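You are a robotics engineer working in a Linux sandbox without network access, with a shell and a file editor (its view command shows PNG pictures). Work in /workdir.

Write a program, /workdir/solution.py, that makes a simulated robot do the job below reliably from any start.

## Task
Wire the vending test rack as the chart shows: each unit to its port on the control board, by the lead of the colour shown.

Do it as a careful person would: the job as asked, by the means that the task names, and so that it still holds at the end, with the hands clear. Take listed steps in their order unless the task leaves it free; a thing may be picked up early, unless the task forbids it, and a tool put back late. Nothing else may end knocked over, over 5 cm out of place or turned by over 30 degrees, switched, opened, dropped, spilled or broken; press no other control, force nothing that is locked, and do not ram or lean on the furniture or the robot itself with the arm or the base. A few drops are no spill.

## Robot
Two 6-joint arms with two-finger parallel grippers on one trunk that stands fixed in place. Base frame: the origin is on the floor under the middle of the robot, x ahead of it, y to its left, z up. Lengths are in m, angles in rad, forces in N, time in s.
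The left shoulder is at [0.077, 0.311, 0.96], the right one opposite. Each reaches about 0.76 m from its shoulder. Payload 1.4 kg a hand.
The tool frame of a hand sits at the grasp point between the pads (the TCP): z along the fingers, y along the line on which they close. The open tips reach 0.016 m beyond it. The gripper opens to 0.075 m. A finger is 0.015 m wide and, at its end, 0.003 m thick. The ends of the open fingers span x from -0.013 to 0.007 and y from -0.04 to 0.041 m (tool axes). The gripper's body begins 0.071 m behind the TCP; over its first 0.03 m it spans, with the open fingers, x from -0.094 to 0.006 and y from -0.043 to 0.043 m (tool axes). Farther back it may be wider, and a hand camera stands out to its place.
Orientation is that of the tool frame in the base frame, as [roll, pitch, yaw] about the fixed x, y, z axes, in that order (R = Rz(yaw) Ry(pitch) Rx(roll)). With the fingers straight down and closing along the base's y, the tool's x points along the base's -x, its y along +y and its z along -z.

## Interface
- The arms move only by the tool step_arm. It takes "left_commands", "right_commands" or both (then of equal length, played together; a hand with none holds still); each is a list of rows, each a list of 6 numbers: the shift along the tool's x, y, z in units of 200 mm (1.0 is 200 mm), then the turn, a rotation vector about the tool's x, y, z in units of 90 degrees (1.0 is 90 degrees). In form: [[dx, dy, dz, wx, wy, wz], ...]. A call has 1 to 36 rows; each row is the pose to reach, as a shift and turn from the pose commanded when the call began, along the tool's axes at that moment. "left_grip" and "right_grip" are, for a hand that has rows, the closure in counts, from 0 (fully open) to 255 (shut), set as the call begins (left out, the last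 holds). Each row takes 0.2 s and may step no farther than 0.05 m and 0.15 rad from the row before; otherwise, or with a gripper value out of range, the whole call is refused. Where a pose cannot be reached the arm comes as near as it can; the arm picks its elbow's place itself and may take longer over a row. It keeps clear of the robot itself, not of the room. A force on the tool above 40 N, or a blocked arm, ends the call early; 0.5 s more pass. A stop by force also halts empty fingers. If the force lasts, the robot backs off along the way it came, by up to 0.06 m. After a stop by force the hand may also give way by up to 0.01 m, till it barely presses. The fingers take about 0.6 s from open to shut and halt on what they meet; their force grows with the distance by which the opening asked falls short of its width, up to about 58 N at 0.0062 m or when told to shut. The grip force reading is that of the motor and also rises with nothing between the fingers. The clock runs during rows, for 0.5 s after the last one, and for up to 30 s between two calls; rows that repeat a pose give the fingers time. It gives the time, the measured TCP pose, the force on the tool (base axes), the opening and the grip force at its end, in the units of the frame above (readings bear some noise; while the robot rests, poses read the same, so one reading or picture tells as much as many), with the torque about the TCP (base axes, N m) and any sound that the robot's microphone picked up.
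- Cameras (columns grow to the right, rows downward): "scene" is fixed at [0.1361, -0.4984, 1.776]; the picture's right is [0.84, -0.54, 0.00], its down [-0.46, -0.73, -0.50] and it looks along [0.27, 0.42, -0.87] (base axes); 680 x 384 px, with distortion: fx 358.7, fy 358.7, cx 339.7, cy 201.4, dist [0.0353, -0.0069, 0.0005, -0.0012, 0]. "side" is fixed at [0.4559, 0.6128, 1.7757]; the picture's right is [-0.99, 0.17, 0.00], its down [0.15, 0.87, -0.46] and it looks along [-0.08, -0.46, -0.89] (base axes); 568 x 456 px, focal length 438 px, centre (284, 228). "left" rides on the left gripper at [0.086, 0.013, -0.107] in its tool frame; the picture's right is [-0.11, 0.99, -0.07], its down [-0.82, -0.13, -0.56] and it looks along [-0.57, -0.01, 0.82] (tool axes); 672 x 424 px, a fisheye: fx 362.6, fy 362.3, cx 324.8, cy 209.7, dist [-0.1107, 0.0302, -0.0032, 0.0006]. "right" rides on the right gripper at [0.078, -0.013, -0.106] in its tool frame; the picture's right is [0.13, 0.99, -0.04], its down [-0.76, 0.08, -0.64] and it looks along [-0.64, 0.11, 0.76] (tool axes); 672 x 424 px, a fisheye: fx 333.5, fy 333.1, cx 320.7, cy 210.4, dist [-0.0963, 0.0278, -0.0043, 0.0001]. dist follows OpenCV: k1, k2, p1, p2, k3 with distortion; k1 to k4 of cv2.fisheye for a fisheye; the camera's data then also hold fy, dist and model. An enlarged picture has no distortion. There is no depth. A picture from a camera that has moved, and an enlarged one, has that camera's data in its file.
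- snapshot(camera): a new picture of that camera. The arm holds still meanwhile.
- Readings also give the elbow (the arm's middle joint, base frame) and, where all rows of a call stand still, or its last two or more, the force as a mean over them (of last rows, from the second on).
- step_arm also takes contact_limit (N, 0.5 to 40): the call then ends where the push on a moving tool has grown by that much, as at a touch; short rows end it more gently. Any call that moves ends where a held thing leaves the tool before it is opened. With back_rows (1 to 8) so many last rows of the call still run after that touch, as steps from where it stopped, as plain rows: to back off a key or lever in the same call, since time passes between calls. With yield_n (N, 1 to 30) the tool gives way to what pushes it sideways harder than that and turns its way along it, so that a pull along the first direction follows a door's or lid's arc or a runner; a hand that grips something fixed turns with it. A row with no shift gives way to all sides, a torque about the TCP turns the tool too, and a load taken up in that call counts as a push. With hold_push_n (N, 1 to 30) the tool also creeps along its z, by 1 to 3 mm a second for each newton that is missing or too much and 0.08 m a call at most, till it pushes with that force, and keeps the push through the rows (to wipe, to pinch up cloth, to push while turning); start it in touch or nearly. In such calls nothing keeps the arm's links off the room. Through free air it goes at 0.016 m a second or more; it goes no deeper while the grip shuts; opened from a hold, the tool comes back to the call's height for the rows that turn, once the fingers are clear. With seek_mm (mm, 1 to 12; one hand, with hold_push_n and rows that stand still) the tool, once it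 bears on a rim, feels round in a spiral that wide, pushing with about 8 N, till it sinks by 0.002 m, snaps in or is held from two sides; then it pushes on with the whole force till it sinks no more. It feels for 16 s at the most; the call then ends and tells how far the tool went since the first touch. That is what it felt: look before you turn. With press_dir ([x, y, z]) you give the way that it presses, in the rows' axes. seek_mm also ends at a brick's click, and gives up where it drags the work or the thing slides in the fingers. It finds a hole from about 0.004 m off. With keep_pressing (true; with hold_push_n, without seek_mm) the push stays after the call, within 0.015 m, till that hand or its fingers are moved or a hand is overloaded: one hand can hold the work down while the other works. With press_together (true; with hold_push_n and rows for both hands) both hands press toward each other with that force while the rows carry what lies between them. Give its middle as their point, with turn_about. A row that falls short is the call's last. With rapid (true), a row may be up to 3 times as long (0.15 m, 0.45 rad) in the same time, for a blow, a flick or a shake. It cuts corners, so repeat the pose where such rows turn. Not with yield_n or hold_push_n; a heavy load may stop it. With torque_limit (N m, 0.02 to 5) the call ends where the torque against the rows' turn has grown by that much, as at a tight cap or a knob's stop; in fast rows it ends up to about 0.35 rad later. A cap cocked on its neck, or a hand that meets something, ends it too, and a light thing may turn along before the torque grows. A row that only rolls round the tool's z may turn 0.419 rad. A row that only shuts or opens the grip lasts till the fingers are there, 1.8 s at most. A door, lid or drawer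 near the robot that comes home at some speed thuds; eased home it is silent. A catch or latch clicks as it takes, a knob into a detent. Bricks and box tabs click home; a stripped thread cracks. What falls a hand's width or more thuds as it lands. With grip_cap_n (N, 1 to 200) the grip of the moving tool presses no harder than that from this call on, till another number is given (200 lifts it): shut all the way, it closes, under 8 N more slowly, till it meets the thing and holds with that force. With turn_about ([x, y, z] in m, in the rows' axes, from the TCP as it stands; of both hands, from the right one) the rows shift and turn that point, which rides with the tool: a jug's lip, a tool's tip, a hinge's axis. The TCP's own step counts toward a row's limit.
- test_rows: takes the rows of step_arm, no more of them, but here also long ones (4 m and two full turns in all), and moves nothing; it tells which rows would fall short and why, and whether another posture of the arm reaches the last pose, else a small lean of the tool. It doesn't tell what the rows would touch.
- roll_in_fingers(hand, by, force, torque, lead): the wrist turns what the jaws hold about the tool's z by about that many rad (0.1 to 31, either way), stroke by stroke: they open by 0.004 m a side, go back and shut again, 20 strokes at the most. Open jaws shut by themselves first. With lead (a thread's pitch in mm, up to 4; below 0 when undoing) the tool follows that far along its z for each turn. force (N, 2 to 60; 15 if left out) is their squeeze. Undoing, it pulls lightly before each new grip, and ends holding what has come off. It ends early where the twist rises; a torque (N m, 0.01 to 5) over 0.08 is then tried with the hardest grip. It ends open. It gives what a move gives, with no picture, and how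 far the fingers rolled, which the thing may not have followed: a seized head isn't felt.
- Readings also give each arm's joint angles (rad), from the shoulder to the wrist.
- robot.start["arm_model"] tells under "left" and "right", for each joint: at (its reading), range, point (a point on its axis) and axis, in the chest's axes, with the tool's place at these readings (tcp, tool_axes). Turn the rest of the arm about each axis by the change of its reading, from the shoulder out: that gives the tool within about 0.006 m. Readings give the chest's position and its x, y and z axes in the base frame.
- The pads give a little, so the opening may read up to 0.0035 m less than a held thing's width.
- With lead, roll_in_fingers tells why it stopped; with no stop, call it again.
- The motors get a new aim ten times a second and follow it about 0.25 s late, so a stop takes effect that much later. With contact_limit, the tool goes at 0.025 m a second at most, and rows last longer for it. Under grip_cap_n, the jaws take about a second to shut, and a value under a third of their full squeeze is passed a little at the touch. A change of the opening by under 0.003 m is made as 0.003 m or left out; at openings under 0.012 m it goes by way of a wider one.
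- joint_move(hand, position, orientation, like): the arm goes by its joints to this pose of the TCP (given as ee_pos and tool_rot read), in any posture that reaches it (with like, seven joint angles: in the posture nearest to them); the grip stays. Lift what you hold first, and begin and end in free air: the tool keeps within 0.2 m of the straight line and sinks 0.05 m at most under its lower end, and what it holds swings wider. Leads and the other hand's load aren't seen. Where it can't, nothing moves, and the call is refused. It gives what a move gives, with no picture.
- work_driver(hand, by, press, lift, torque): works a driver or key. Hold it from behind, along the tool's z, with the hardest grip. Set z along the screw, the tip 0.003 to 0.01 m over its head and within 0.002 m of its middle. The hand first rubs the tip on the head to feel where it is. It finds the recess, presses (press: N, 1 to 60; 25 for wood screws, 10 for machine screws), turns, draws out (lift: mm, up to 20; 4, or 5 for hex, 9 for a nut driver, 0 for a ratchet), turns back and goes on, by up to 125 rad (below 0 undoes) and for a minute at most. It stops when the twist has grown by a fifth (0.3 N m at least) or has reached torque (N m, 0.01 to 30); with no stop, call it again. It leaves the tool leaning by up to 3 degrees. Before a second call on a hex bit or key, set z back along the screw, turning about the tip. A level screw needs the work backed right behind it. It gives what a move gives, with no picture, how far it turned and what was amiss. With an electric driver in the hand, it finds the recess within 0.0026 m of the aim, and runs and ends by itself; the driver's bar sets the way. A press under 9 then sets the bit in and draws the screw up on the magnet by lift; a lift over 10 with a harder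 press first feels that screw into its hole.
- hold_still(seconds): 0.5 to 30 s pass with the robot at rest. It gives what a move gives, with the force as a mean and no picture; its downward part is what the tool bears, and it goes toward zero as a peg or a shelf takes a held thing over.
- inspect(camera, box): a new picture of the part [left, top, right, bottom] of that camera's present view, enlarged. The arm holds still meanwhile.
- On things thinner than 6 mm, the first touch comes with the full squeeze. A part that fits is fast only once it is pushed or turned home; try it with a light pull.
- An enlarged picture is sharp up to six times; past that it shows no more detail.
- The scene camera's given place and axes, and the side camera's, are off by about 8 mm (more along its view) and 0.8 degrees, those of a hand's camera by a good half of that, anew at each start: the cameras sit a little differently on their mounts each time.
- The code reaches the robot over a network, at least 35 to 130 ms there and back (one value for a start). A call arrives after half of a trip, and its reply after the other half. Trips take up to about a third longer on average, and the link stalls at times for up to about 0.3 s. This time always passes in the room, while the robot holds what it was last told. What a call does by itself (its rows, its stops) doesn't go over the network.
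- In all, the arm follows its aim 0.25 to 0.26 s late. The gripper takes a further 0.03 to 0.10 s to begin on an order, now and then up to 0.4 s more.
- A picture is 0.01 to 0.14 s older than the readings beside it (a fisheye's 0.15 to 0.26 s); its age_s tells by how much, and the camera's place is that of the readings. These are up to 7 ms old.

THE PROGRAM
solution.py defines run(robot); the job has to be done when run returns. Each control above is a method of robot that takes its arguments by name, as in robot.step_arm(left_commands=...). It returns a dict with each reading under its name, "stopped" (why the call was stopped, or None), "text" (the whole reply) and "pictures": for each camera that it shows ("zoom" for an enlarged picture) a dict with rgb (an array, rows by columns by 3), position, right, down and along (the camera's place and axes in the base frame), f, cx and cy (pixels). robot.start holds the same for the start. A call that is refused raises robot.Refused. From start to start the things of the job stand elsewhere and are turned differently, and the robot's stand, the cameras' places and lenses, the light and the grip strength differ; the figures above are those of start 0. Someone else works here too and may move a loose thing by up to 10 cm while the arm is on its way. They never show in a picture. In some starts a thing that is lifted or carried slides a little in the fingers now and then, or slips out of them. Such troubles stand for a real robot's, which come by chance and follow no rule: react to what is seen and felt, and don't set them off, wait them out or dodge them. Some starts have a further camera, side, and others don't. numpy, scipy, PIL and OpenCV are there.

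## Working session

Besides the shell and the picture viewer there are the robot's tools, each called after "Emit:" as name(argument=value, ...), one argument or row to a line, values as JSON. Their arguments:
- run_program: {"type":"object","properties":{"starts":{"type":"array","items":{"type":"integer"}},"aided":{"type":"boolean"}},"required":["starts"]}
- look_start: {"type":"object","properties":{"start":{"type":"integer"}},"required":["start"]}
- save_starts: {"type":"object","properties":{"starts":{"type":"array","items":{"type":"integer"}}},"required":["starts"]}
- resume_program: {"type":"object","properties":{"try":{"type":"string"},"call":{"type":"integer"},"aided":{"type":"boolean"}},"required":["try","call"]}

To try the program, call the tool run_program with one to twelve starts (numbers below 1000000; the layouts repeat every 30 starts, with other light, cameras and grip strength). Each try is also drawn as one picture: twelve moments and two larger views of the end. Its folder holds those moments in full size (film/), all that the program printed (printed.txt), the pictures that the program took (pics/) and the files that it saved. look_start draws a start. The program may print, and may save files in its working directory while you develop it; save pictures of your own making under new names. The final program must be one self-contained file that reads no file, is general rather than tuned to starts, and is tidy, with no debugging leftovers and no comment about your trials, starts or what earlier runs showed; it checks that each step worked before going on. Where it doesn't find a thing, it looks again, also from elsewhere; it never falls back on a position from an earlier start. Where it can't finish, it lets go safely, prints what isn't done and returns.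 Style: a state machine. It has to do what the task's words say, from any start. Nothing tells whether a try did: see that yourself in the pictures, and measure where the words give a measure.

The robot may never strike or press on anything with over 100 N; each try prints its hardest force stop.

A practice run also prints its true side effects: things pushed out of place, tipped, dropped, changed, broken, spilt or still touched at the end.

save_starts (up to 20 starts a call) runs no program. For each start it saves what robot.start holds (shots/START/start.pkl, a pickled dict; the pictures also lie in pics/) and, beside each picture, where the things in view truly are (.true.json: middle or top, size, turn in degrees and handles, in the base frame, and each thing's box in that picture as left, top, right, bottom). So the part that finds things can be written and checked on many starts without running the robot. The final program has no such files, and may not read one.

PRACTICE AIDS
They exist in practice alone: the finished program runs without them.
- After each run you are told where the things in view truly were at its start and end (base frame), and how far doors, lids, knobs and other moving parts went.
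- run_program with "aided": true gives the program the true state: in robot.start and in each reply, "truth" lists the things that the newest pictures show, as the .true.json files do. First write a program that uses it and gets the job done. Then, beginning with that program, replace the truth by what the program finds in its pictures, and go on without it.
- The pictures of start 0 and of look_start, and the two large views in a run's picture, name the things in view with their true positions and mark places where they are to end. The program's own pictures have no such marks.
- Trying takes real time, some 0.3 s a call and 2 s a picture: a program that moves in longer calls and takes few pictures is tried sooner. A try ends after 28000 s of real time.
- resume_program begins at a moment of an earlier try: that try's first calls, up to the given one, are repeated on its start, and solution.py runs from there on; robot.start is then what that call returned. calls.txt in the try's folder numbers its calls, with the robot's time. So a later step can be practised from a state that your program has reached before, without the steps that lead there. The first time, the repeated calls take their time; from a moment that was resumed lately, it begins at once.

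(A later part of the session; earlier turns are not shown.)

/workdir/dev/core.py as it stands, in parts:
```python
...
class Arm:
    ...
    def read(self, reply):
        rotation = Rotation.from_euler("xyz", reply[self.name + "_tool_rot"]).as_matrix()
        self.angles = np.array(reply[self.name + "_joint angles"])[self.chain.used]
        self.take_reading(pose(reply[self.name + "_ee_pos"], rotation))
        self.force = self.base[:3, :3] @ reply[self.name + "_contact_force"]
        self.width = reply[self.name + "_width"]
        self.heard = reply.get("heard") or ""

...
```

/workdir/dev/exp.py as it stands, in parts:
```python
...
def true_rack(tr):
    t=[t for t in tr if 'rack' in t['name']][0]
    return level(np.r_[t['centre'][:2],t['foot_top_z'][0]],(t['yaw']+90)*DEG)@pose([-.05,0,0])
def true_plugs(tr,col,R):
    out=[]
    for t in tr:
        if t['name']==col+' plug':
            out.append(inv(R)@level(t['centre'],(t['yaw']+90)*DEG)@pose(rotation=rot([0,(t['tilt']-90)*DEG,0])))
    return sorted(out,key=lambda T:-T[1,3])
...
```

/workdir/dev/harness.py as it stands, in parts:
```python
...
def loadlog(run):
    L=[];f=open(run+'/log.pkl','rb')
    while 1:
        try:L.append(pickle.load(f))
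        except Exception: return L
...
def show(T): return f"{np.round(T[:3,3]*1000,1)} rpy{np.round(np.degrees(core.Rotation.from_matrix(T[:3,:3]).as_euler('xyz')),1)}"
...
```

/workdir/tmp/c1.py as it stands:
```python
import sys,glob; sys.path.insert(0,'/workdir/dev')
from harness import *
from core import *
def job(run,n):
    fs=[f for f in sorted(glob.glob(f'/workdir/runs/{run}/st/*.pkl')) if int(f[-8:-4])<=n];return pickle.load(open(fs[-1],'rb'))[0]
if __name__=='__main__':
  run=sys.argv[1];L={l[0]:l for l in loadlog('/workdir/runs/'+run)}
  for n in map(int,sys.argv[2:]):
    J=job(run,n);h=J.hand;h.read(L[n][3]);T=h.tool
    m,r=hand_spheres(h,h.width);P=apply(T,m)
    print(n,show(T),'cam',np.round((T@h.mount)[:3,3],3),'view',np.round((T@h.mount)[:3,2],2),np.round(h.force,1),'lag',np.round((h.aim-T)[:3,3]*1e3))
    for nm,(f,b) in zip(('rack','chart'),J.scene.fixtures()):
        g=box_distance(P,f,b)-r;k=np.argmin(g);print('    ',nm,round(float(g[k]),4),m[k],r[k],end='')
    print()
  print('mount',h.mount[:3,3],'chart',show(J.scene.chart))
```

View /workdir/tmp/a.png

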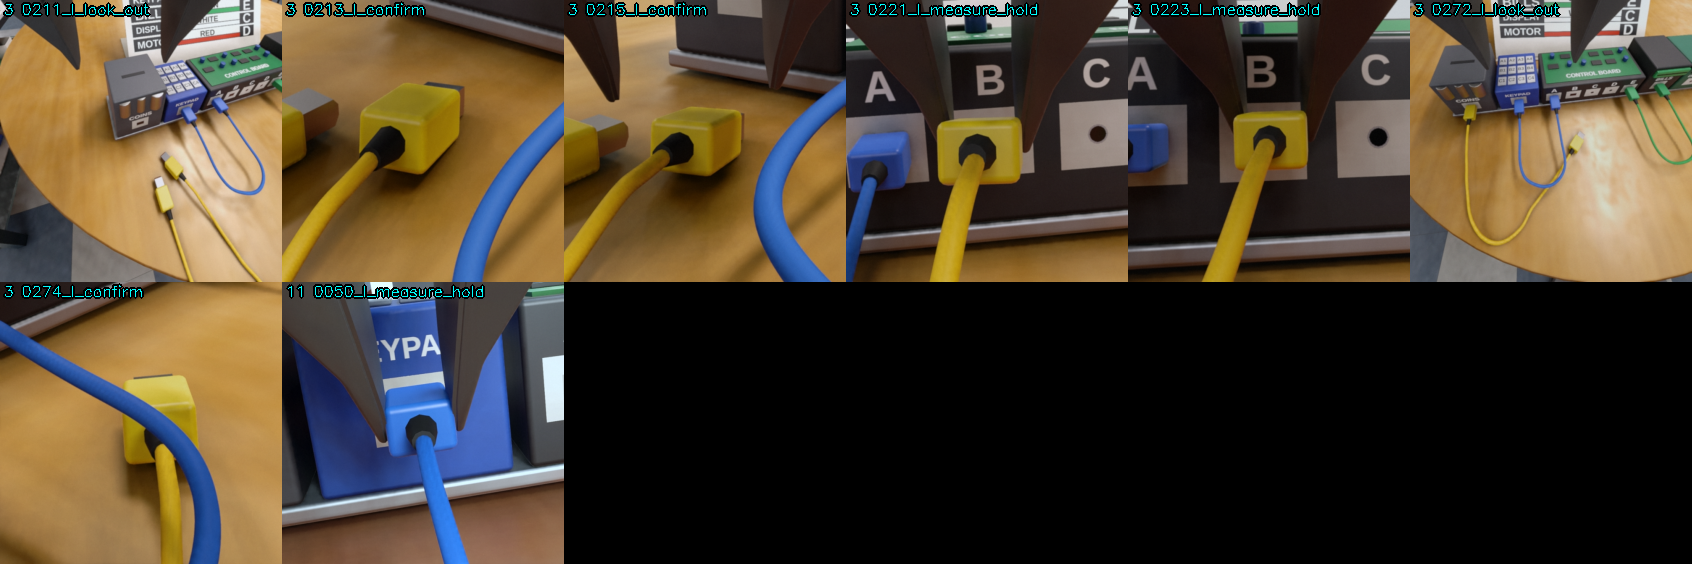

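```bash
cd /workdir
cat > tmp/tr.py <<'E'
import sys; sys.path.insert(0,'/workdir/tmp')
from c1 import *
from exp import *
run,col,a,b=sys.argv[1:5];R=None
for n,name,k,o,dt in loadlog('/workdir/runs/'+run):
    try:R=true_rack(o['truth'])
    except Exception:pass
    if int(a)<=n<=int(b) and name=='step_arm':
        h=job(run,n).hands['right_commands' in k];h.read(o)
        print(n,show(h.tool),h.width,np.round(h.force),'|',*[show(T) for T in true_plugs(o['truth'],col,R)])
E
python3 tmp/tr.py 023_start3 yellow 212 219; sed -n '/^.211.*PICK/,+2p' runs/023_start3/out.txt; grep -B12 "RECOVER yellow" runs/023_start6/out.txt | grep -E "PLAN|confirm|measure" | cut -c1-170;  grep -B12 "RECOVER yellow" runs/023_start11/out.txt | grep -E "PLAN|confirm|measure" | cut -c1-170; grep -h "PLAN" runs/023_start*/out.txt | grep -E "yellow B|white C|red D" | sed 's/.*PLAN//' | grep " 4[456]\. \]" | sed -E 's/\[ *-1[0-9]\.[0-9]? +-?[0-9.]+ +4[456]\. *\] rpy\[[^]]*\]//' | sort | tr -s ' ' | tr '\n' ';'
```

```text
212 [-72.4 220.6  63.6] rpy[-179.8   40.  -133.8] 0.0401 [-2.  2.  1.] | [-98. 263.   7.] rpy[ 0.  0. -1.] [-68. 232.   9.] rpy[  0. -11.  20.]
214 [-78.6 222.7  39.8] rpy[-179.9   40.2 -134.4] 0.0401 [-1. -1.  4.] | [-98. 263.   7.] rpy[ 0.  0. -1.] [-68. 232.   9.] rpy[  0. -11.  20.]
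216 [-63.4 237.2  18.2] rpy[ 179.9   40.1 -140.1] 0.0401 [ 0. -1.  3.] | [-96. 266.   7.] rpy[0. 0. 1.] [-68. 232.   9.] rpy[  0. -11.  20.]
217 [-63.5 237.3  18.4] rpy[ 179.9   40.  -140.1] 0.0173 [-1.  0.  1.] | [-96. 266.   7.] rpy[0. 0. 1.] [-71. 232.   9.] rpy[ -0. -12.  31.]
218 [-69.8 233.7  44.5] rpy[ 179.6   39.5 -140.4] 0.0173 [ 2. -1. -4.] | [-96. 266.   7.] rpy[0. 0. 1.] [-78. 229.  35.] rpy[  0. -13.  31.]
219 [-61.9  67.   72.2] rpy[ 179.9   40.4 -179.7] 0.0173 [-0. -1.  2.] | [-86. 266.   7.] rpy[ 0.  0. 44.] [-74.  72.  64.] rpy[  0. -12.  -7.]
[211] t=254 rt=460 PICK yellow B 
      confirm ([-70.4 228.7  11.4] rpy[ 1.  10.4 20.9], 0.77) 
      confirm ([-55.1 243.6   7.4] rpy[-6.  -1.  16.1], 0.36) 
[202] t=248 rt=440 PLAN yellow None ([-115.7  269.1    7. ] rpy[0. 0. 9.], [-69. 228.   9.] rpy[-0. -9. 25.])
      confirm ([-69.7 227.2  10.6] rpy[ 0.3  8.6 24.2], 0.67) 
      confirm ([-59.2 231.4   9.8] rpy[ 8.6 -5.3 25.3], 0.60) 
      measure_hold True w 0.017 [ 1.3 -0.4 10.1] rpy[-179.4   47.2 -180. ]
      measure_hold True w 0.017 [ 1.1 -0.1 10.5] rpy[-179.4   48.9 -179.2]
      confirm ([-139.6  227.5    6.3] rpy[-0.4 -1.1 90.4], 0.36) 
      confirm ([-136.1  231.5   10.6] rpy[ 96.1 -11.8  89.5], 0.81) 
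[242] t=266 rt=484 PLAN yellow B ([-138.1  233.5   15. ] rpy[   0.   26. -171.], [-12.   65.8  45. ] rpy[ 0. -1. -0.])
      confirm ([-140.1  229.4   17.9] rpy[ 94.  -20.4  89.4], 0.78) 
      confirm ([-139.1  257.5    4.4] rpy[ 3.  -7.7 89.6], 0.55) 
      measure_hold False w 0.0132 [-10.3   0.   11. ] rpy[180.  40. 180.]
      measure_hold False w 0.0132 [-10.3   0.   11. ] rpy[180.  40. 180.]
 red D (, [ -81.5 -258.3 7. ] rpy[ 0. 0. -48.]); red D (, [ -81.9 -262.8 7. ] rpy[ 0. 0. -50.]); red D (, [ -84.1 -273.5 7. ] rpy[ 0. 0. -53.]); red D (, [ -91. -252.8 7. ] rpy[ 0. 0. -49.]); red D (, [ -93.4 -264.5 7. ] rpy[ 0. 0. -52.]); red D (, [ -96.9 -271.8 7. ] rpy[ 0. 0. -58.]); red D (, [-104.7 -225.3 7. ] rpy[ 0. 0. 111.]); red D (, [-107.9 -280.3 7. ] rpy[ 0. 0. -62.]); red D (, [-108.8 -279.1 7. ] rpy[ 0. 0. -59.]); red D (, [-138.7 -282.9 7. ] rpy[ 0. 0. -70.]); white C (, [ -65. -254.6 7. ] rpy[ 0. 0. -98.]); white C (, [ -74.4 -220.5 7. ] rpy[ 0. 0. -56.]); white C (, [ -74.7 -224.2 7. ] rpy[ 0. 0. -56.]); white C (, [ -99.9 -228.9 7. ] rpy[ 0. 0. -65.]); white C (, [-163.1 -235.4 7. ] rpy[ 0. 0. -86.]); yellow B ([-101.1 251.3 7. ] rpy[ 0. 0. 52.], ); yellow B ([-103.7 269.4 7. ] rpy[ 0. 0. 57.], ); yellow B ([-125.9 250.3 7. ] rpy[ 0. 0. 60.], ); yellow B ([-138.1 233.5 15. ] rpy[ 0. 26. -171.], ); yellow B ([-49.8 294.7 9. ] rpy[ 0. -8. 66.], ); yellow B ([-90.4 264.8 7. ] rpy[ 0. 0. 65.], ); yellow B ([-98.6 255. 7. ] rpy[ 0. 0. 51.], );
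```

```bash
cd /workdir && wc -l dev/p*.py && cat dev/p1_geom.py dev/p5_arm.py
```

```text
  173 dev/p1_geom.py
  144 dev/p2_rack.py
   98 dev/p3_chart.py
  221 dev/p4_plug.py
  234 dev/p5_arm.py
   79 dev/p6_scene.py
  132 dev/p7_hand.py
  391 dev/p8_job.py
 1472 total
"""Wires the vending test rack as its chart shows.

The hand cameras read the chart, locate the rack by its socket plates and fit a model to each plug, on the
table and in the fingers. A state machine then takes plug after plug to its socket and checks that it is home.
Poses are 4x4 matrices in the rack's frame: its origin is on the table under the middle of the front face, x goes
into the rack, y to the left and z up. Lengths are in m, angles in rad.
"""
import itertools

import cv2
import numpy as np
from scipy import ndimage
from scipy.optimize import least_squares, linear_sum_assignment
from scipy.spatial.transform import Rotation

DEG = np.pi / 180
AHEAD, LEFT, UP = np.eye(3)


# ---------------------------------------------------------------------------------------------- geometry

def pose(position=(0, 0, 0), rotation=None):
    T = np.eye(4)
    T[:3, 3] = position
    if rotation is not None:
        T[:3, :3] = rotation
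    return T


def rot(vector):
    return Rotation.from_rotvec(vector).as_matrix()


def rotvec(matrix):
    return Rotation.from_matrix(matrix).as_rotvec()


def inv(T):
    return pose(-T[:3, :3].T @ T[:3, 3], T[:3, :3].T)


def apply(T, points):
    return np.asarray(points) @ T[:3, :3].T + T[:3, 3]


def shifted(T, shift):
    return pose(T[:3, 3] + shift, T[:3, :3])


def nudged(T, step):
    """T shifted by step[:3] and turned by step[3:6], in its own axes."""
    return T @ pose(step[:3], rot(step[3:6]))


def difference(A, B):
    """The shift and the turn, in fixed axes, that lead from pose A to pose B."""
    return B[:3, 3] - A[:3, 3], rotvec(B[:3, :3] @ A[:3, :3].T)


def between(A, B, step, turn_step):
    """Evenly spaced poses from A (left out) to B."""
    shift, turn = difference(A, B)
    count = int(max(1, np.ceil(norm(shift) / step), np.ceil(norm(turn) / turn_step)))
    return [pose(A[:3, 3] + shift * k / count, rot(turn * k / count) @ A[:3, :3]) for k in range(1, count + 1)]


def route(waypoints, step):
    return [T for A, B in zip(waypoints, waypoints[1:]) for T in between(A, B, step, 0.13)]


def norm(vectors):
    return np.linalg.norm(vectors, axis=-1)


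def unit(vectors):
    return vectors / np.maximum(norm(vectors), 1e-12)[..., None]


def wrap(angle):
    return (angle + np.pi) % (2 * np.pi) - np.pi


def heading_of(T):
    return np.arctan2(T[1, 0], T[0, 0])


def level(position, heading):
    return pose(position, rot(UP * heading))


def ramp(values, low, high):
    return np.clip((values - low) / (high - low), 0, 1)


def tool_axes(heading, lean, side=0.0):
    """Fingers down with the camera behind them, leant forward, tipped sideways and turned to a heading."""
    return rot(UP * heading) @ rot([side, 0, 0]) @ rot([0, -lean, 0]) @ np.diag([-1.0, 1.0, -1.0])


class View:
    """An undistorted picture and the pose of its camera (x right, y down, z along the view)."""

    def __init__(self, picture, camera):
        self.rgb = np.asarray(picture["rgb"], np.float32)
        self.f = float(picture["f"])
        self.centre = np.array([picture["cx"], picture["cy"]], float)
        self.camera = camera
        self.tints = {}

    def tint(self, colour, blur=0.0):
        if colour not in self.tints:
            self.tints[colour] = tint(cv2.GaussianBlur(self.rgb, (0, 0), 0.6), colour)
        return cv2.GaussianBlur(self.tints[colour], (0, 0), blur) if blur > 0.6 else self.tints[colour]

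    def scale(self, point):
        """Pixels to the metre at this point."""
        return self.f / max((point - self.camera[:3, 3]) @ self.camera[:3, 2], 0.02)

    def project(self, points, frame=None):
        local = apply(inv(self.camera) if frame is None else inv(self.camera) @ frame, points)
        return local[..., :2] / np.maximum(local[..., 2:], 1e-4) * self.f + self.centre

    def rays(self, pixels):
        plane = (np.asarray(pixels) - self.centre) / self.f
        return np.concatenate([plane, np.ones_like(plane[..., :1])], -1) @ self.camera[:3, :3].T

    def at_height(self, pixels, height):
        rays = self.rays(pixels)
        return self.camera[:3, 3] + rays * ((height - self.camera[2, 3]) / np.minimum(rays[..., 2:], -1e-3))

    def holds(self, pixels, margin=2):
        size = np.array(self.rgb.shape[1::-1])
        return ((pixels >= margin) & (pixels <= size - 1 - margin)).all(-1)


def sample(image, pixels):
    """Bilinear samples of an image at pixels of any leading shape."""
    flat = np.clip(pixels, -9, 9000).reshape(-1, 2).astype(np.float32)
    padded = np.concatenate([flat, np.zeros((-len(flat) % 512 or 512, 2), np.float32)]).reshape(-1, 512, 2)
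    values = cv2.remap(image, padded, None, cv2.INTER_LINEAR, borderMode=cv2.BORDER_REPLICATE)
    return values.reshape((-1,) + image.shape[2:])[:len(flat)].reshape(pixels.shape[:-1] + image.shape[2:])


def find_steps(image, pixels, normals, reach, blur=1.0):
    """Where the image falls (a coloured one: changes) most along each normal: offsets and step heights."""
    pad = 3 * blur + 1
    offsets = np.arange(-reach - pad, reach + pad + 0.01, 0.5)
    profiles = sample(image, pixels[:, None] + offsets[:, None] * normals[:, None])
    fall = -ndimage.gaussian_filter1d(profiles, 2 * blur, axis=1, order=1, mode="nearest") * 5 * np.hypot(blur, 1)
    if image.ndim == 3:
        fall = norm(fall)
    nearness = np.where(np.abs(offsets) <= reach, 1 - 0.3 * (offsets / reach) ** 2, 0)
    peak = np.clip(np.argmax(fall * nearness, 1), 1, len(offsets) - 2)
    before, at, after = (fall[np.arange(len(pixels)), peak + k] for k in (-1, 0, 1))
    curve = np.minimum(before - 2 * at + after, -1e-9)
    is_peak = (at >= before) & (at >= after)
    return offsets[peak] + np.clip(0.25 * (before - after) / curve, -0.5, 0.5), at * is_peak


def robust_fit(residuals, priors, size, scale, rounds=6):
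    """Gauss-Newton for a small step: residuals (in pixels) beyond scale fade out, priors always count."""
    step = np.zeros(size)
    base, held = residuals(step), priors(step)
    probes = np.eye(size) * 1e-5
    J = np.stack([residuals(probe) - base for probe in probes], 1) / 1e-5
    P = np.stack([priors(probe) - held for probe in probes], 1) / 1e-5
    for k in range(rounds):
        width = scale * max(1, 3 - k)
        weights = 1 / (1 + ((base + J @ step) / width) ** 2) ** 2 / scale ** 2
        step = -np.linalg.solve(J.T @ (J * weights[:, None]) + P.T @ P, J.T @ (weights * base) + P.T @ held)
    return step, base + J @ step


# ---------------------------------------------------------------------------------------------- the arms

OPEN = 0.075
JOINT_GIVE = np.array([0, 0.04, 0.025, 0.02, 0, 0])
STIFFNESS = np.array([80.0, 80.0, 80.0, 10.0, 10.0, 10.0])
CAMERA_FIELD = np.array([0.85, 0.62])
FINGERTIPS = np.array([[0.004, -0.039, 0.016], [0.004, 0.039, 0.016]])


class Chain:
    """Forward and inverse kinematics of one arm, for many poses at once."""

    def __init__(self, model, chest):
        self.used = [k for k, axis in enumerate(model["axis"]) if norm(np.array(axis)) > 0.5]
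        self.rest = np.array(model["at"])[self.used]
        self.low, self.high = np.array(model["range"])[self.used].T
        self.points = apply(chest, np.array(model["point"])[self.used])
        self.axes = unit(np.array(model["axis"])[self.used]) @ chest[:3, :3].T
        self.tool = chest @ pose(model["tcp"], Rotation.from_matrix(np.array(model["tool_axes"]).T).as_matrix())

    def forward(self, angles):
        """Tool poses, joint places and joint axes for rows of joint angles."""
        R, shift = np.tile(np.eye(3), (len(angles), 1, 1)), np.zeros((len(angles), 3))
        places, axes = [], []
        for point, axis, turn in zip(self.points, self.axes, (angles - self.rest).T):
            places.append(R @ point + shift)
            axes.append(R @ axis)
            K = np.cross(np.eye(3), axis)
            R = R @ (np.eye(3) + np.sin(turn)[:, None, None] * K + (1 - np.cos(turn))[:, None, None] * (K @ K))
            shift = places[-1] - R @ point
        tools = np.tile(np.eye(4), (len(angles), 1, 1))
        tools[:, :3, :3], tools[:, :3, 3] = R, shift
        return tools @ self.tool, np.stack(places, 1), np.stack(axes, 1)

    def sag(self, angles):
        """How far each joint gives under the hand's weight."""
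        tools, places, axes = self.forward(angles)
        weight_at = (places[:, -1] + tools[:, :3, 3]) / 2
        return (np.cross(weight_at[:, None] - places, -UP) * axes).sum(2) * JOINT_GIVE

    def solve(self, targets, margin=0.0, near=None):
        """Joint angles for tool poses, and whether each is reached with the elbow bent and off the limits."""
        targets = np.array(targets).reshape(-1, 4, 4)
        upper_arm, forearm = unit(np.diff(self.points[1:4], axis=0))
        low, high = self.low + margin, self.high - margin
        low[2] = self.rest[2] - np.arccos(upper_arm @ forearm) + max(0.03, 0.1 + 3 * margin)
        angles = np.broadcast_to(self.rest if near is None else near, (len(targets), 6))
        for _ in range(40):
            tools, places, axes = self.forward(angles)
            shift = targets[:, :3, 3] - tools[:, :3, 3]
            turn = rotvec(targets[:, :3, :3] @ tools[:, :3, :3].transpose(0, 2, 1))
            error = np.concatenate([shift, 0.25 * turn], 1)
            if norm(error).max() < 2e-5:
                break
            Jt = np.concatenate([np.cross(axes, tools[:, None, :3, 3] - places), 0.25 * axes], 2)
            damping = (1e-5 + 0.02 * norm(error))[:, None, None] * np.eye(6)
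            step = np.linalg.solve(Jt @ Jt.transpose(0, 2, 1) + damping, Jt @ error[..., None])[..., 0]
            angles = np.clip(angles + step * np.minimum(1, 0.5 / (norm(step) + 1e-9))[:, None], low, high)
        return angles, norm(error) < 1e-3


def picture_pose(picture):
    axes = np.array([picture["right"], picture["down"], picture["along"]], float).T
    return pose(picture["position"], Rotation.from_matrix(axes).as_matrix())


class Arm:
    """One arm with its camera. All poses that go in and out are the hand's true ones, in the rack's frame.

    They differ from the readings by the joints' offsets and sag; the offsets and the rack's place are learnt
    from sights of the rack.
    """

    def __init__(self, robot, name):
        self.robot, self.name = robot, name
        self.side = 1 if name == "left" else -1
        start = robot.start
        self.chain = Chain(start["arm_model"][name], pose(start["chest position"], np.array(start["chest axes"]).T))
        self.base, self.offsets = np.eye(4), np.zeros(6)
        self.read(start)
        self.command = self.angles.copy()
        self.lens = {key: value for key, value in start["pictures"][name].items() if key != "rgb"}
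        self.given_mount = inv(self.reading) @ picture_pose(self.lens)
        self.mount = self.given_mount.copy()

    def read(self, reply):
        rotation = Rotation.from_euler("xyz", reply[self.name + "_tool_rot"]).as_matrix()
        self.angles = np.array(reply[self.name + "_joint angles"])[self.chain.used]
        self.take_reading(pose(reply[self.name + "_ee_pos"], rotation))
        self.force = self.base[:3, :3] @ reply[self.name + "_contact_force"]
        self.width = reply[self.name + "_width"]
        self.heard = reply.get("heard") or ""

    def take_reading(self, reading):
        self.reading = reading
        self.angles = self.chain.solve(reading, -0.2, self.angles)[0][0]

    def true_pose(self, angles):
        angles = np.atleast_2d(angles)
        return self.base @ self.chain.forward(angles + self.offsets + self.chain.sag(angles))[0]

    def solve(self, poses, margin=0.03):
        """The motor angles that put the hand at each pose, and whether the arm can take them."""
        true_angles, reached = self.chain.solve(inv(self.base) @ np.array(poses), -0.1)
        angles = true_angles - self.offsets
        angles -= self.chain.sag(angles - self.chain.sag(angles))
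        allowed, within = self.chain.solve(self.chain.forward(angles)[0], margin, angles + 1e-3)
        return allowed, reached & within

    @property
    def tool(self):
        return self.true_pose(self.angles)[0]

    @property
    def aim(self):
        return self.true_pose(self.command)[0]

    @property
    def shoulder(self):
        return apply(self.base, self.chain.points[1])

    def anchor(self, rack):
        """Takes up a sight of the rack at this pose, so that the hand is placed rightly against it."""
        tool = self.tool
        place = apply(inv(rack), tool[:3, 3])
        self.base = level(place, -heading_of(rack)) @ pose(-tool[:3, 3]) @ self.base

    def calibrate(self, sights):
        """Fits the rack's place and the joints' offsets to pairs of motor angles and camera poses."""
        angles, cameras = (np.array(column) for column in zip(*sights))
        rough = cameras[0] @ inv(self.chain.forward(angles[:1])[0][0] @ self.mount)
        mount = self.mount
        spread = np.r_[0.004, 0.004, 1e-4, 0.01, 0.01, 0.06, 0.06, 0.06, [0.001] * 3, [0.008] * 3]

        def misfit(x):
            self.base = level(x[:3], x[3]) @ pose(rotation=rot([x[4], x[5], 0]))
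            self.offsets, self.mount = x[6:12], nudged(mount, x[12:18])
            errors = [np.r_[difference(T @ self.mount, camera)] for T, camera in zip(self.true_pose(angles), cameras)]
            return np.r_[(errors / np.repeat([0.0015, 0.004], 3)).ravel(), x[4:] / spread]

        fit = least_squares(misfit, np.r_[rough[:3, 3], heading_of(rough), np.zeros(14)], loss="soft_l1")
        return np.median(np.abs(misfit(fit.x))) < 2

    def centre_camera(self, views):
        """Corrects the camera's place on the hand by the open fingertips, which stay dark in all the views."""
        brightest = cv2.GaussianBlur(np.max([view.rgb.max(2) for view in views], 0), (0, 0), 0.7)
        view = View(dict(rgb=views[0].rgb, f=views[0].f, cx=views[0].centre[0], cy=views[0].centre[1]), self.mount)
        span = 0.1 * view.f
        across, ahead = np.meshgrid(np.arange(-span, span, 0.25), np.arange(-1.5 * span, span, 0.25))
        tips = []
        for tip in FINGERTIPS:
            pixel = view.project(tip)
            forward = unit(pixel - view.project(tip + [0, 0.003 * np.sign(tip[1]), -0.02]))
            grid = pixel + ahead[..., None] * forward + across[..., None] * [-forward[1], forward[0]]
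            patch = sample(brightest, grid)
            dark, light = np.percentile(patch, [2, 60])
            labels, count = ndimage.label(patch < 0.55 * dark + 0.45 * light)
            if not count:
                return False
            finger = labels == 1 + np.argmax(np.bincount(labels.ravel())[1:])
            tips.append(grid[finger & (ahead > ahead[finger].max() - 0.005 * view.f)].mean(0))
        fit = least_squares(lambda shift: (view.project(FINGERTIPS - shift) - tips).ravel(), np.zeros(3))
        if norm(fit.x) > 0.016 or norm(fit.fun) > 0.012 * view.f:
            return False
        self.mount = shifted(self.mount, fit.x)
        return True

    def within_reach(self, T):
        """This pose, drawn toward the shoulder as far as it takes to reach it."""
        inward = unit((self.shoulder - T[:3, 3]) * [1, 1, 0])
        poses = [shifted(T, inward * shift) for shift in np.arange(0, 0.25, 0.01)]
        return poses[np.argmax(self.solve(poses)[1])]

    def drive(self, path, width=None, **options):
        """Runs through motor angles, with a row for each or more. Gives why the robot stopped early, or None."""
        if width is not None:
            options[self.name + "_grip"] = int(round(255 * (1 - width / OPEN)))
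        path = np.array([self.command, *path])
        poses = self.chain.forward(path)[0]
        path = np.concatenate([np.linspace(path[k], path[k + 1], 1 + len(between(*poses[k:k + 2], 0.045, 0.14)))[1:]
                               for k in range(len(path) - 1)])
        for first in range(0, len(path), 36):
            part = path[first:first + 36]
            steps = inv(self.chain.forward(self.command[None])[0][0]) @ self.chain.forward(part)[0]
            rows = [[*map(float, T[:3, 3] / 0.2), *map(float, rotvec(T[:3, :3]) / (np.pi / 2))] for T in steps]
            reply = self.robot.step_arm(**{self.name + "_commands": rows}, **options)
            self.read(reply)
            self.command = part[-1]
            if reply["stopped"]:
                self.command = self.angles.copy()
                return reply["stopped"]
        return None

    def move(self, *waypoints, step=0.04, rest=0, **options):
        """Goes along straight lines through the waypoints and stands for rest rows."""
        poses = route([self.aim, *waypoints], step)
        return self.drive(self.solve(poses + poses[-1:] * rest, 0.01)[0], **options)

    def grip(self, width):
        self.drive([self.command] * 3, width=width)

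    def correct(self, target, step=0.015):
        """Goes to a pose close by, allowing for how far the hand rests from its aim now."""
        shift, turn = difference(self.tool, self.aim)
        return self.move(pose(target[:3, 3] + shift, rot(turn) @ target[:3, :3]), step=step, rest=1)

    def loaded(self, target, point, force):
        """The motor angles at which the soft joints hold the hand at a pose while a point of it exerts a force."""
        angles = self.solve([target], 0.01)[0][0]
        _, places, axes = self.chain.forward((angles + self.offsets)[None])
        leverage = np.cross(axes[0], apply(inv(self.base), point) - places[0]) @ self.base[:3, :3].T
        return angles + leverage @ force / STIFFNESS

    def look(self, target, half_width):
        """A picture round a point; half_width is the tangent of half the angle that it spans."""
        local = apply(inv(self.tool @ self.mount), target)
        wanted = local[:2] / max(local[2], 1e-3)
        middle = np.clip(wanted, -CAMERA_FIELD, CAMERA_FIELD)
        off = norm(unit(np.r_[wanted, 1]) - unit(np.r_[middle, 1]))
        return self.picture(middle, max(half_width, min(half_width + off, 0.7)))

    def picture(self, middle, half_width):
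        lens = self.lens
        K = np.array([[lens["f"], 0, lens["cx"]], [0, lens.get("fy", lens["f"]), lens["cy"]], [0, 0, 1]])
        ends = np.add(middle, [[[-half_width, 0], [half_width, 0]]])
        (left, row_a), (right, row_b) = cv2.fisheye.distortPoints(ends, K, np.array(lens["dist"], float))[0]
        row = int(np.clip((row_a + row_b) / 2, 8, 415))
        left = int(np.clip(left, 0, 640))
        box = [left, row - 8, int(np.clip(right, left + 24, 672)), row + 8]
        picture = self.robot.inspect(camera=self.name, box=box)["pictures"]["zoom"]
        self.take_reading(picture_pose(picture) @ inv(self.given_mount))
        return View(picture, self.tool @ self.mount)
```

```bash
cd /workdir && cat dev/p6_scene.py dev/p7_hand.py
```

```text
# ---------------------------------------------------------------------------------------------- room for the hand

FINGER_PROFILE = np.array([[-0.094, -0.070], [-0.094, -0.061], [-0.077, -0.057], [-0.057, -0.047], [-0.040, -0.033],
                           [-0.023, -0.015], [-0.013, 0], [0, 0.016], [0.006, 0.016], [0.006, 0], [0.006, -0.02],
                           [0.006, -0.045], [0.006, -0.070]])


def hand_spheres(arm, width):
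    """Middles (in the tool's frame) and radii of spheres that stand for fingers, gripper body and camera."""
    profile = np.concatenate([FINGER_PROFILE, (FINGER_PROFILE[1:] + FINGER_PROFILE[:-1]) / 2])
    fingers = [[x, sign * (width / 2 + np.interp(-z, [-0.016, 0, 0.06], [0.003, 0.006, 0.025])), z, 0]
               for x, z in profile for sign in (-1, 1)]
    body = itertools.product((-0.072, -0.044, -0.016), (-0.022, 0.022), (-0.093, -0.125), [0.024])
    wrist = [[-0.044, 0, z, 0.04] for z in (-0.16, -0.2, -0.24)]
    camera = np.linspace([*arm.mount[:3, 3], 0.02], [0, 0, -0.13, 0.012], 5)
    spheres = np.array([*fingers, *body, *wrist, *camera])
    return spheres[:, :3], spheres[:, 3]


def box_distance(points, frame, boxes):
    """The distance from each point to the nearest of these boxes (below zero: inside it)."""
    local = apply(inv(frame), points).astype(np.float32)
    nearest = np.inf
    for low, high in boxes.astype(np.float32):
        out = np.maximum(low - local, local - high)
        nearest = np.minimum(nearest, norm(np.maximum(out, 0)) + np.minimum(out.max(-1), 0))
    return nearest


def seat(socket):
    """The pose of a plug that is home in this socket."""
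    return pose([-BODY_HALF, SOCKETS[socket], SOCKET_HEIGHT])


class Scene:
    """What is known of the things round the rack."""

    def __init__(self):
        self.chart = None
        self.table_middle, self.table_radius = np.zeros(3), np.inf
        self.loose = {colour: [] for colour in INKS}
        self.filled = set()

    def fixtures(self):
        chart = [] if self.chart is None else [(self.chart, CHART_SHEET)]
        return [(np.eye(4), RACK_PARTS), *chart, *[(seat(socket), PLUG_BOX) for socket in self.filled]]

    def others(self, plug):
        return [other for plugs in self.loose.values() for other in plugs if other is not plug]

    def inside_edge(self, places):
        return self.table_radius - norm((places - self.table_middle)[..., :2])

    def hidden(self, view, places):
        """Which places are off the table, or behind the rack or the chart as this camera sees them."""
        hidden = self.inside_edge(places) < 0
        for frame, boxes in self.fixtures():
            local = apply(inv(frame), places)[:, None]
            sight = apply(inv(frame), view.camera[:3, 3]) - local
            crossings = (boxes.transpose(1, 0, 2)[:, None] - local) / np.where(sight == 0, 1e-9, sight)
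            hidden |= (np.maximum(crossings.min(0).max(-1), 0) < np.minimum(crossings.max(0).min(-1), 1)).any(1)
        return hidden

    def room(self, arm, poses, width, plugs=()):
        """The gap between the hand, at each of these poses, and the rack, the chart and the plugs."""
        middles, radii = hand_spheres(arm, width)
        poses = np.asarray(poses)
        points = middles @ poses[:, :3, :3].transpose(0, 2, 1) + poses[:, None, :3, 3]
        things = self.fixtures() + [(plug, PLUG_BOX) for plug in plugs]
        gaps = [box_distance(points, *thing) for thing in things] + [points[..., 2] + 0.02 * (radii == 0)]
        return (np.min(gaps, 0) - radii).min(1)

    def carry_over(self, change):
        """Moves all that is known into the frame of a rack that stands elsewhere."""
        self.chart = None if self.chart is None else change @ self.chart
        self.table_middle = apply(change, self.table_middle)
        self.loose = {colour: [change @ plug for plug in plugs] for colour, plugs in self.loose.items()}


# ---------------------------------------------------------------------------------------------- what a hand can do

def hold_at(lean):
    """The hand's pose against a plug that it holds by the rear of the body, with the fingertips off the table."""
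    return pose([-0.016 * np.sin(lean), 0, 0.016 * np.cos(lean) - 0.0013], tool_axes(0, lean))


class Grasp:
    def __init__(self, plug, twist, hold, opening):
        self.plug, self.twist, self.hold, self.opening = plug, twist, hold, opening

    def tool(self):
        return level(self.plug[:3, 3], heading_of(self.plug)) @ self.twist @ self.hold


class Hand(Arm):
    """An arm that knows the scene and keeps clear of it."""

    def __init__(self, robot, name, scene):
        super().__init__(robot, name)
        self.scene = scene
        self.hold = None

    @property
    def held(self):
        return self.tool @ inv(self.hold)

    def mirrored(self, x, y, z, heading, lean):
        """A pose given for the left hand (angles in degrees), as this hand takes it on its own side."""
        return self.within_reach(pose([x, self.side * y, z], tool_axes(self.side * heading * DEG, lean * DEG)))

    def travel(self, target, step=0.04, **options):
        """Goes to a pose, rising as far as it takes to pass over what is in the way."""
        ends, ways = np.array([self.aim, target]), []
        gaps = self.scene.room(self, ends, self.width)
        for height in (0, 0.08, 0.12, 0.16, 0.2, 0.25, 0.3):
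            raised = [self.within_reach(shifted(T, UP * max(0, height - T[2, 3]))) for T in ends]
            poses = np.array(route([ends[0], *raised, target], 0.015))
            from_ends = norm(poses[:, None, :3, 3] - ends[:, :3, 3])
            wanted = np.minimum(0.025, (gaps - 0.003 + 0.1 * from_ends).min(1))
            ways.append((min(0, (self.scene.room(self, poses, self.width) - wanted).min()), raised))
            if ways[-1][0] == 0:
                break
        return self.move(*max(ways, key=lambda way: way[0])[1], target, step=step, **options)

    def park(self):
        place = self.base @ pose([0.28, 0.45 * self.side, 1.0], tool_axes(0, 20 * DEG))
        if norm(np.r_[difference(self.aim, place)]) > 0.05:
            self.travel(place)

    def close_up(self, plug):
        distance = norm(plug[:3, 3] - (self.tool @ self.mount)[:3, 3])
        return self.look(plug[:3, 3], np.clip(0.04 / distance, 0.16, 0.3))

    def confirm(self, lead, plug):
        """A closer look at a plug that should lie about here. Gives its pose and how sure that is."""
        guesses = [level([*plug[:2, 3], PLUG_HEIGHT], heading_of(plug) + turn * DEG) for turn in (0, -15, 15)]
        return lying_plug(self.close_up(plug), lead.colour, lead.shape, guesses, 0.015)

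    def plan_grasp(self, plug, width, others, leans, yaws, goals):
        """The best grasp on a plug with which the hand can bring it to a goal (the earlier ones are preferred),
        and that goal; or None."""
        holds = np.array([hold_at(lean * DEG) for lean in leans])
        ends = (np.array(goals) @ holds[:, None]).reshape(-1, 4, 4)
        served = (self.solve(ends)[1] & (self.scene.room(self, ends, width) > 0.001)).reshape(len(holds), -1)
        choices = np.array(list(itertools.product(np.flatnonzero(served.any(1)), yaws, (0, -13, 13))))
        if not len(choices):
            return None
        for opening in width + np.array([0.022, 0.013]):
            grasps = [Grasp(plug, pose(rotation=rot(UP * yaw * DEG) @ rot(AHEAD * side * DEG)), holds[k], opening)
                      for k, yaw, side in choices]
            tools = np.array([grasp.tool() for grasp in grasps])
            room = np.min([self.scene.room(self, [shifted(T, UP * rise) for T in tools], opening, others)
                           for rise in (0, 0.03, 0.06)], 0)
            goal = served.argmax(1)[choices[:, 0]]
            askew = np.abs(wrap(2 * choices[:, 1] * DEG)) / 2 + np.abs(choices[:, 2]) * DEG
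            cost = 0.1 * choices[:, 0] + askew + 0.3 * goal + 2 * (np.abs(choices[:, 1]) > 90)
            cost = cost - 80 * np.minimum(room, 0.014) + 0.5 * ~self.solve(tools, 0.1)[1]
            cost[(room < 0.004) | ~self.solve(tools, 0.045)[1]] = np.inf
            if np.isfinite(cost.min()):
                return grasps[np.argmin(cost)], goals[goal[np.argmin(cost)]]
        return None

    def has_plug(self, shape):
        return 0.0105 < self.width < shape.width + 0.0015

    def measure_hold(self, lead):
        """Looks how the plug sits in the fingers. False if it is not seen there."""
        if not self.has_plug(lead.shape):
            return False
        view = self.close_up(self.held)
        plug, score = held_plug(view, lead.colour, lead.shape, self.held)
        if score < 0.42 or filling(view, lead.colour, lead.shape, plug) < 0.25:
            return False
        self.hold = inv(plug) @ self.tool
        return True

    def can_insert(self):
        """The plug sits so that fingers, gripper and camera stay clear when it goes home."""
        return self.hold[0, 3] < -0.003 and 31 * DEG < np.arcsin(self.hold[0, 2]) < 54 * DEG

    def pull(self, *waypoints):
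        """Draws a lead along in short stages. False as soon as it holds the hand back."""
        for stage in route([self.aim, *waypoints], 0.045):
            if self.move(stage, step=0.025) or norm((self.aim - self.tool)[:3, 3]) > 0.028:
                return False
        return True

    def press(self, plug, force):
        """Pushes the held plug ahead with this force. Bearing down as well keeps the rack's ends from sliding,
        and the arm's aim near the hand."""
        least = 0.1 + 0.45 * ramp(abs(plug[1, 3]), 0.1, 0.27) if force > 9 else 0
        for share in np.arange(least, 0.61, 0.05):
            angles = self.loaded(plug @ self.hold, plug[:3, 3] + BODY_HALF * AHEAD, force * (AHEAD - share * UP))
            if norm((self.true_pose(angles)[0] - self.tool)[:3, 3]) < 0.16:
                break
        return self.drive([(self.command + angles) / 2, angles, angles])

    def in_socket(self, lead, socket):
        """The pose of this lead's plug in a socket, or None if none is seen there."""
        view, home = self.close_up(seat(socket)), seat(socket)
        guesses = [shifted(home, -AHEAD * out) for out in (0, 0.004, 0.008)]
        score, plug = match_plug(view, lead.colour, lead.shape, guesses, 0.003)
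        plug, support = fit_plug(view, lead.colour, lead.shape, plug, home, np.r_[0.01, 0.001, 1e-4, [0.02] * 3])
        return plug if min(score, support) > 0.3 and filling(view, lead.colour, lead.shape, plug) > 0.4 else None

    def let_go(self, retreat):
        self.grip(min(OPEN, self.width + 0.014))
        self.hold = None
        self.move(shifted(self.aim, retreat), step=0.015, rest=1)
```

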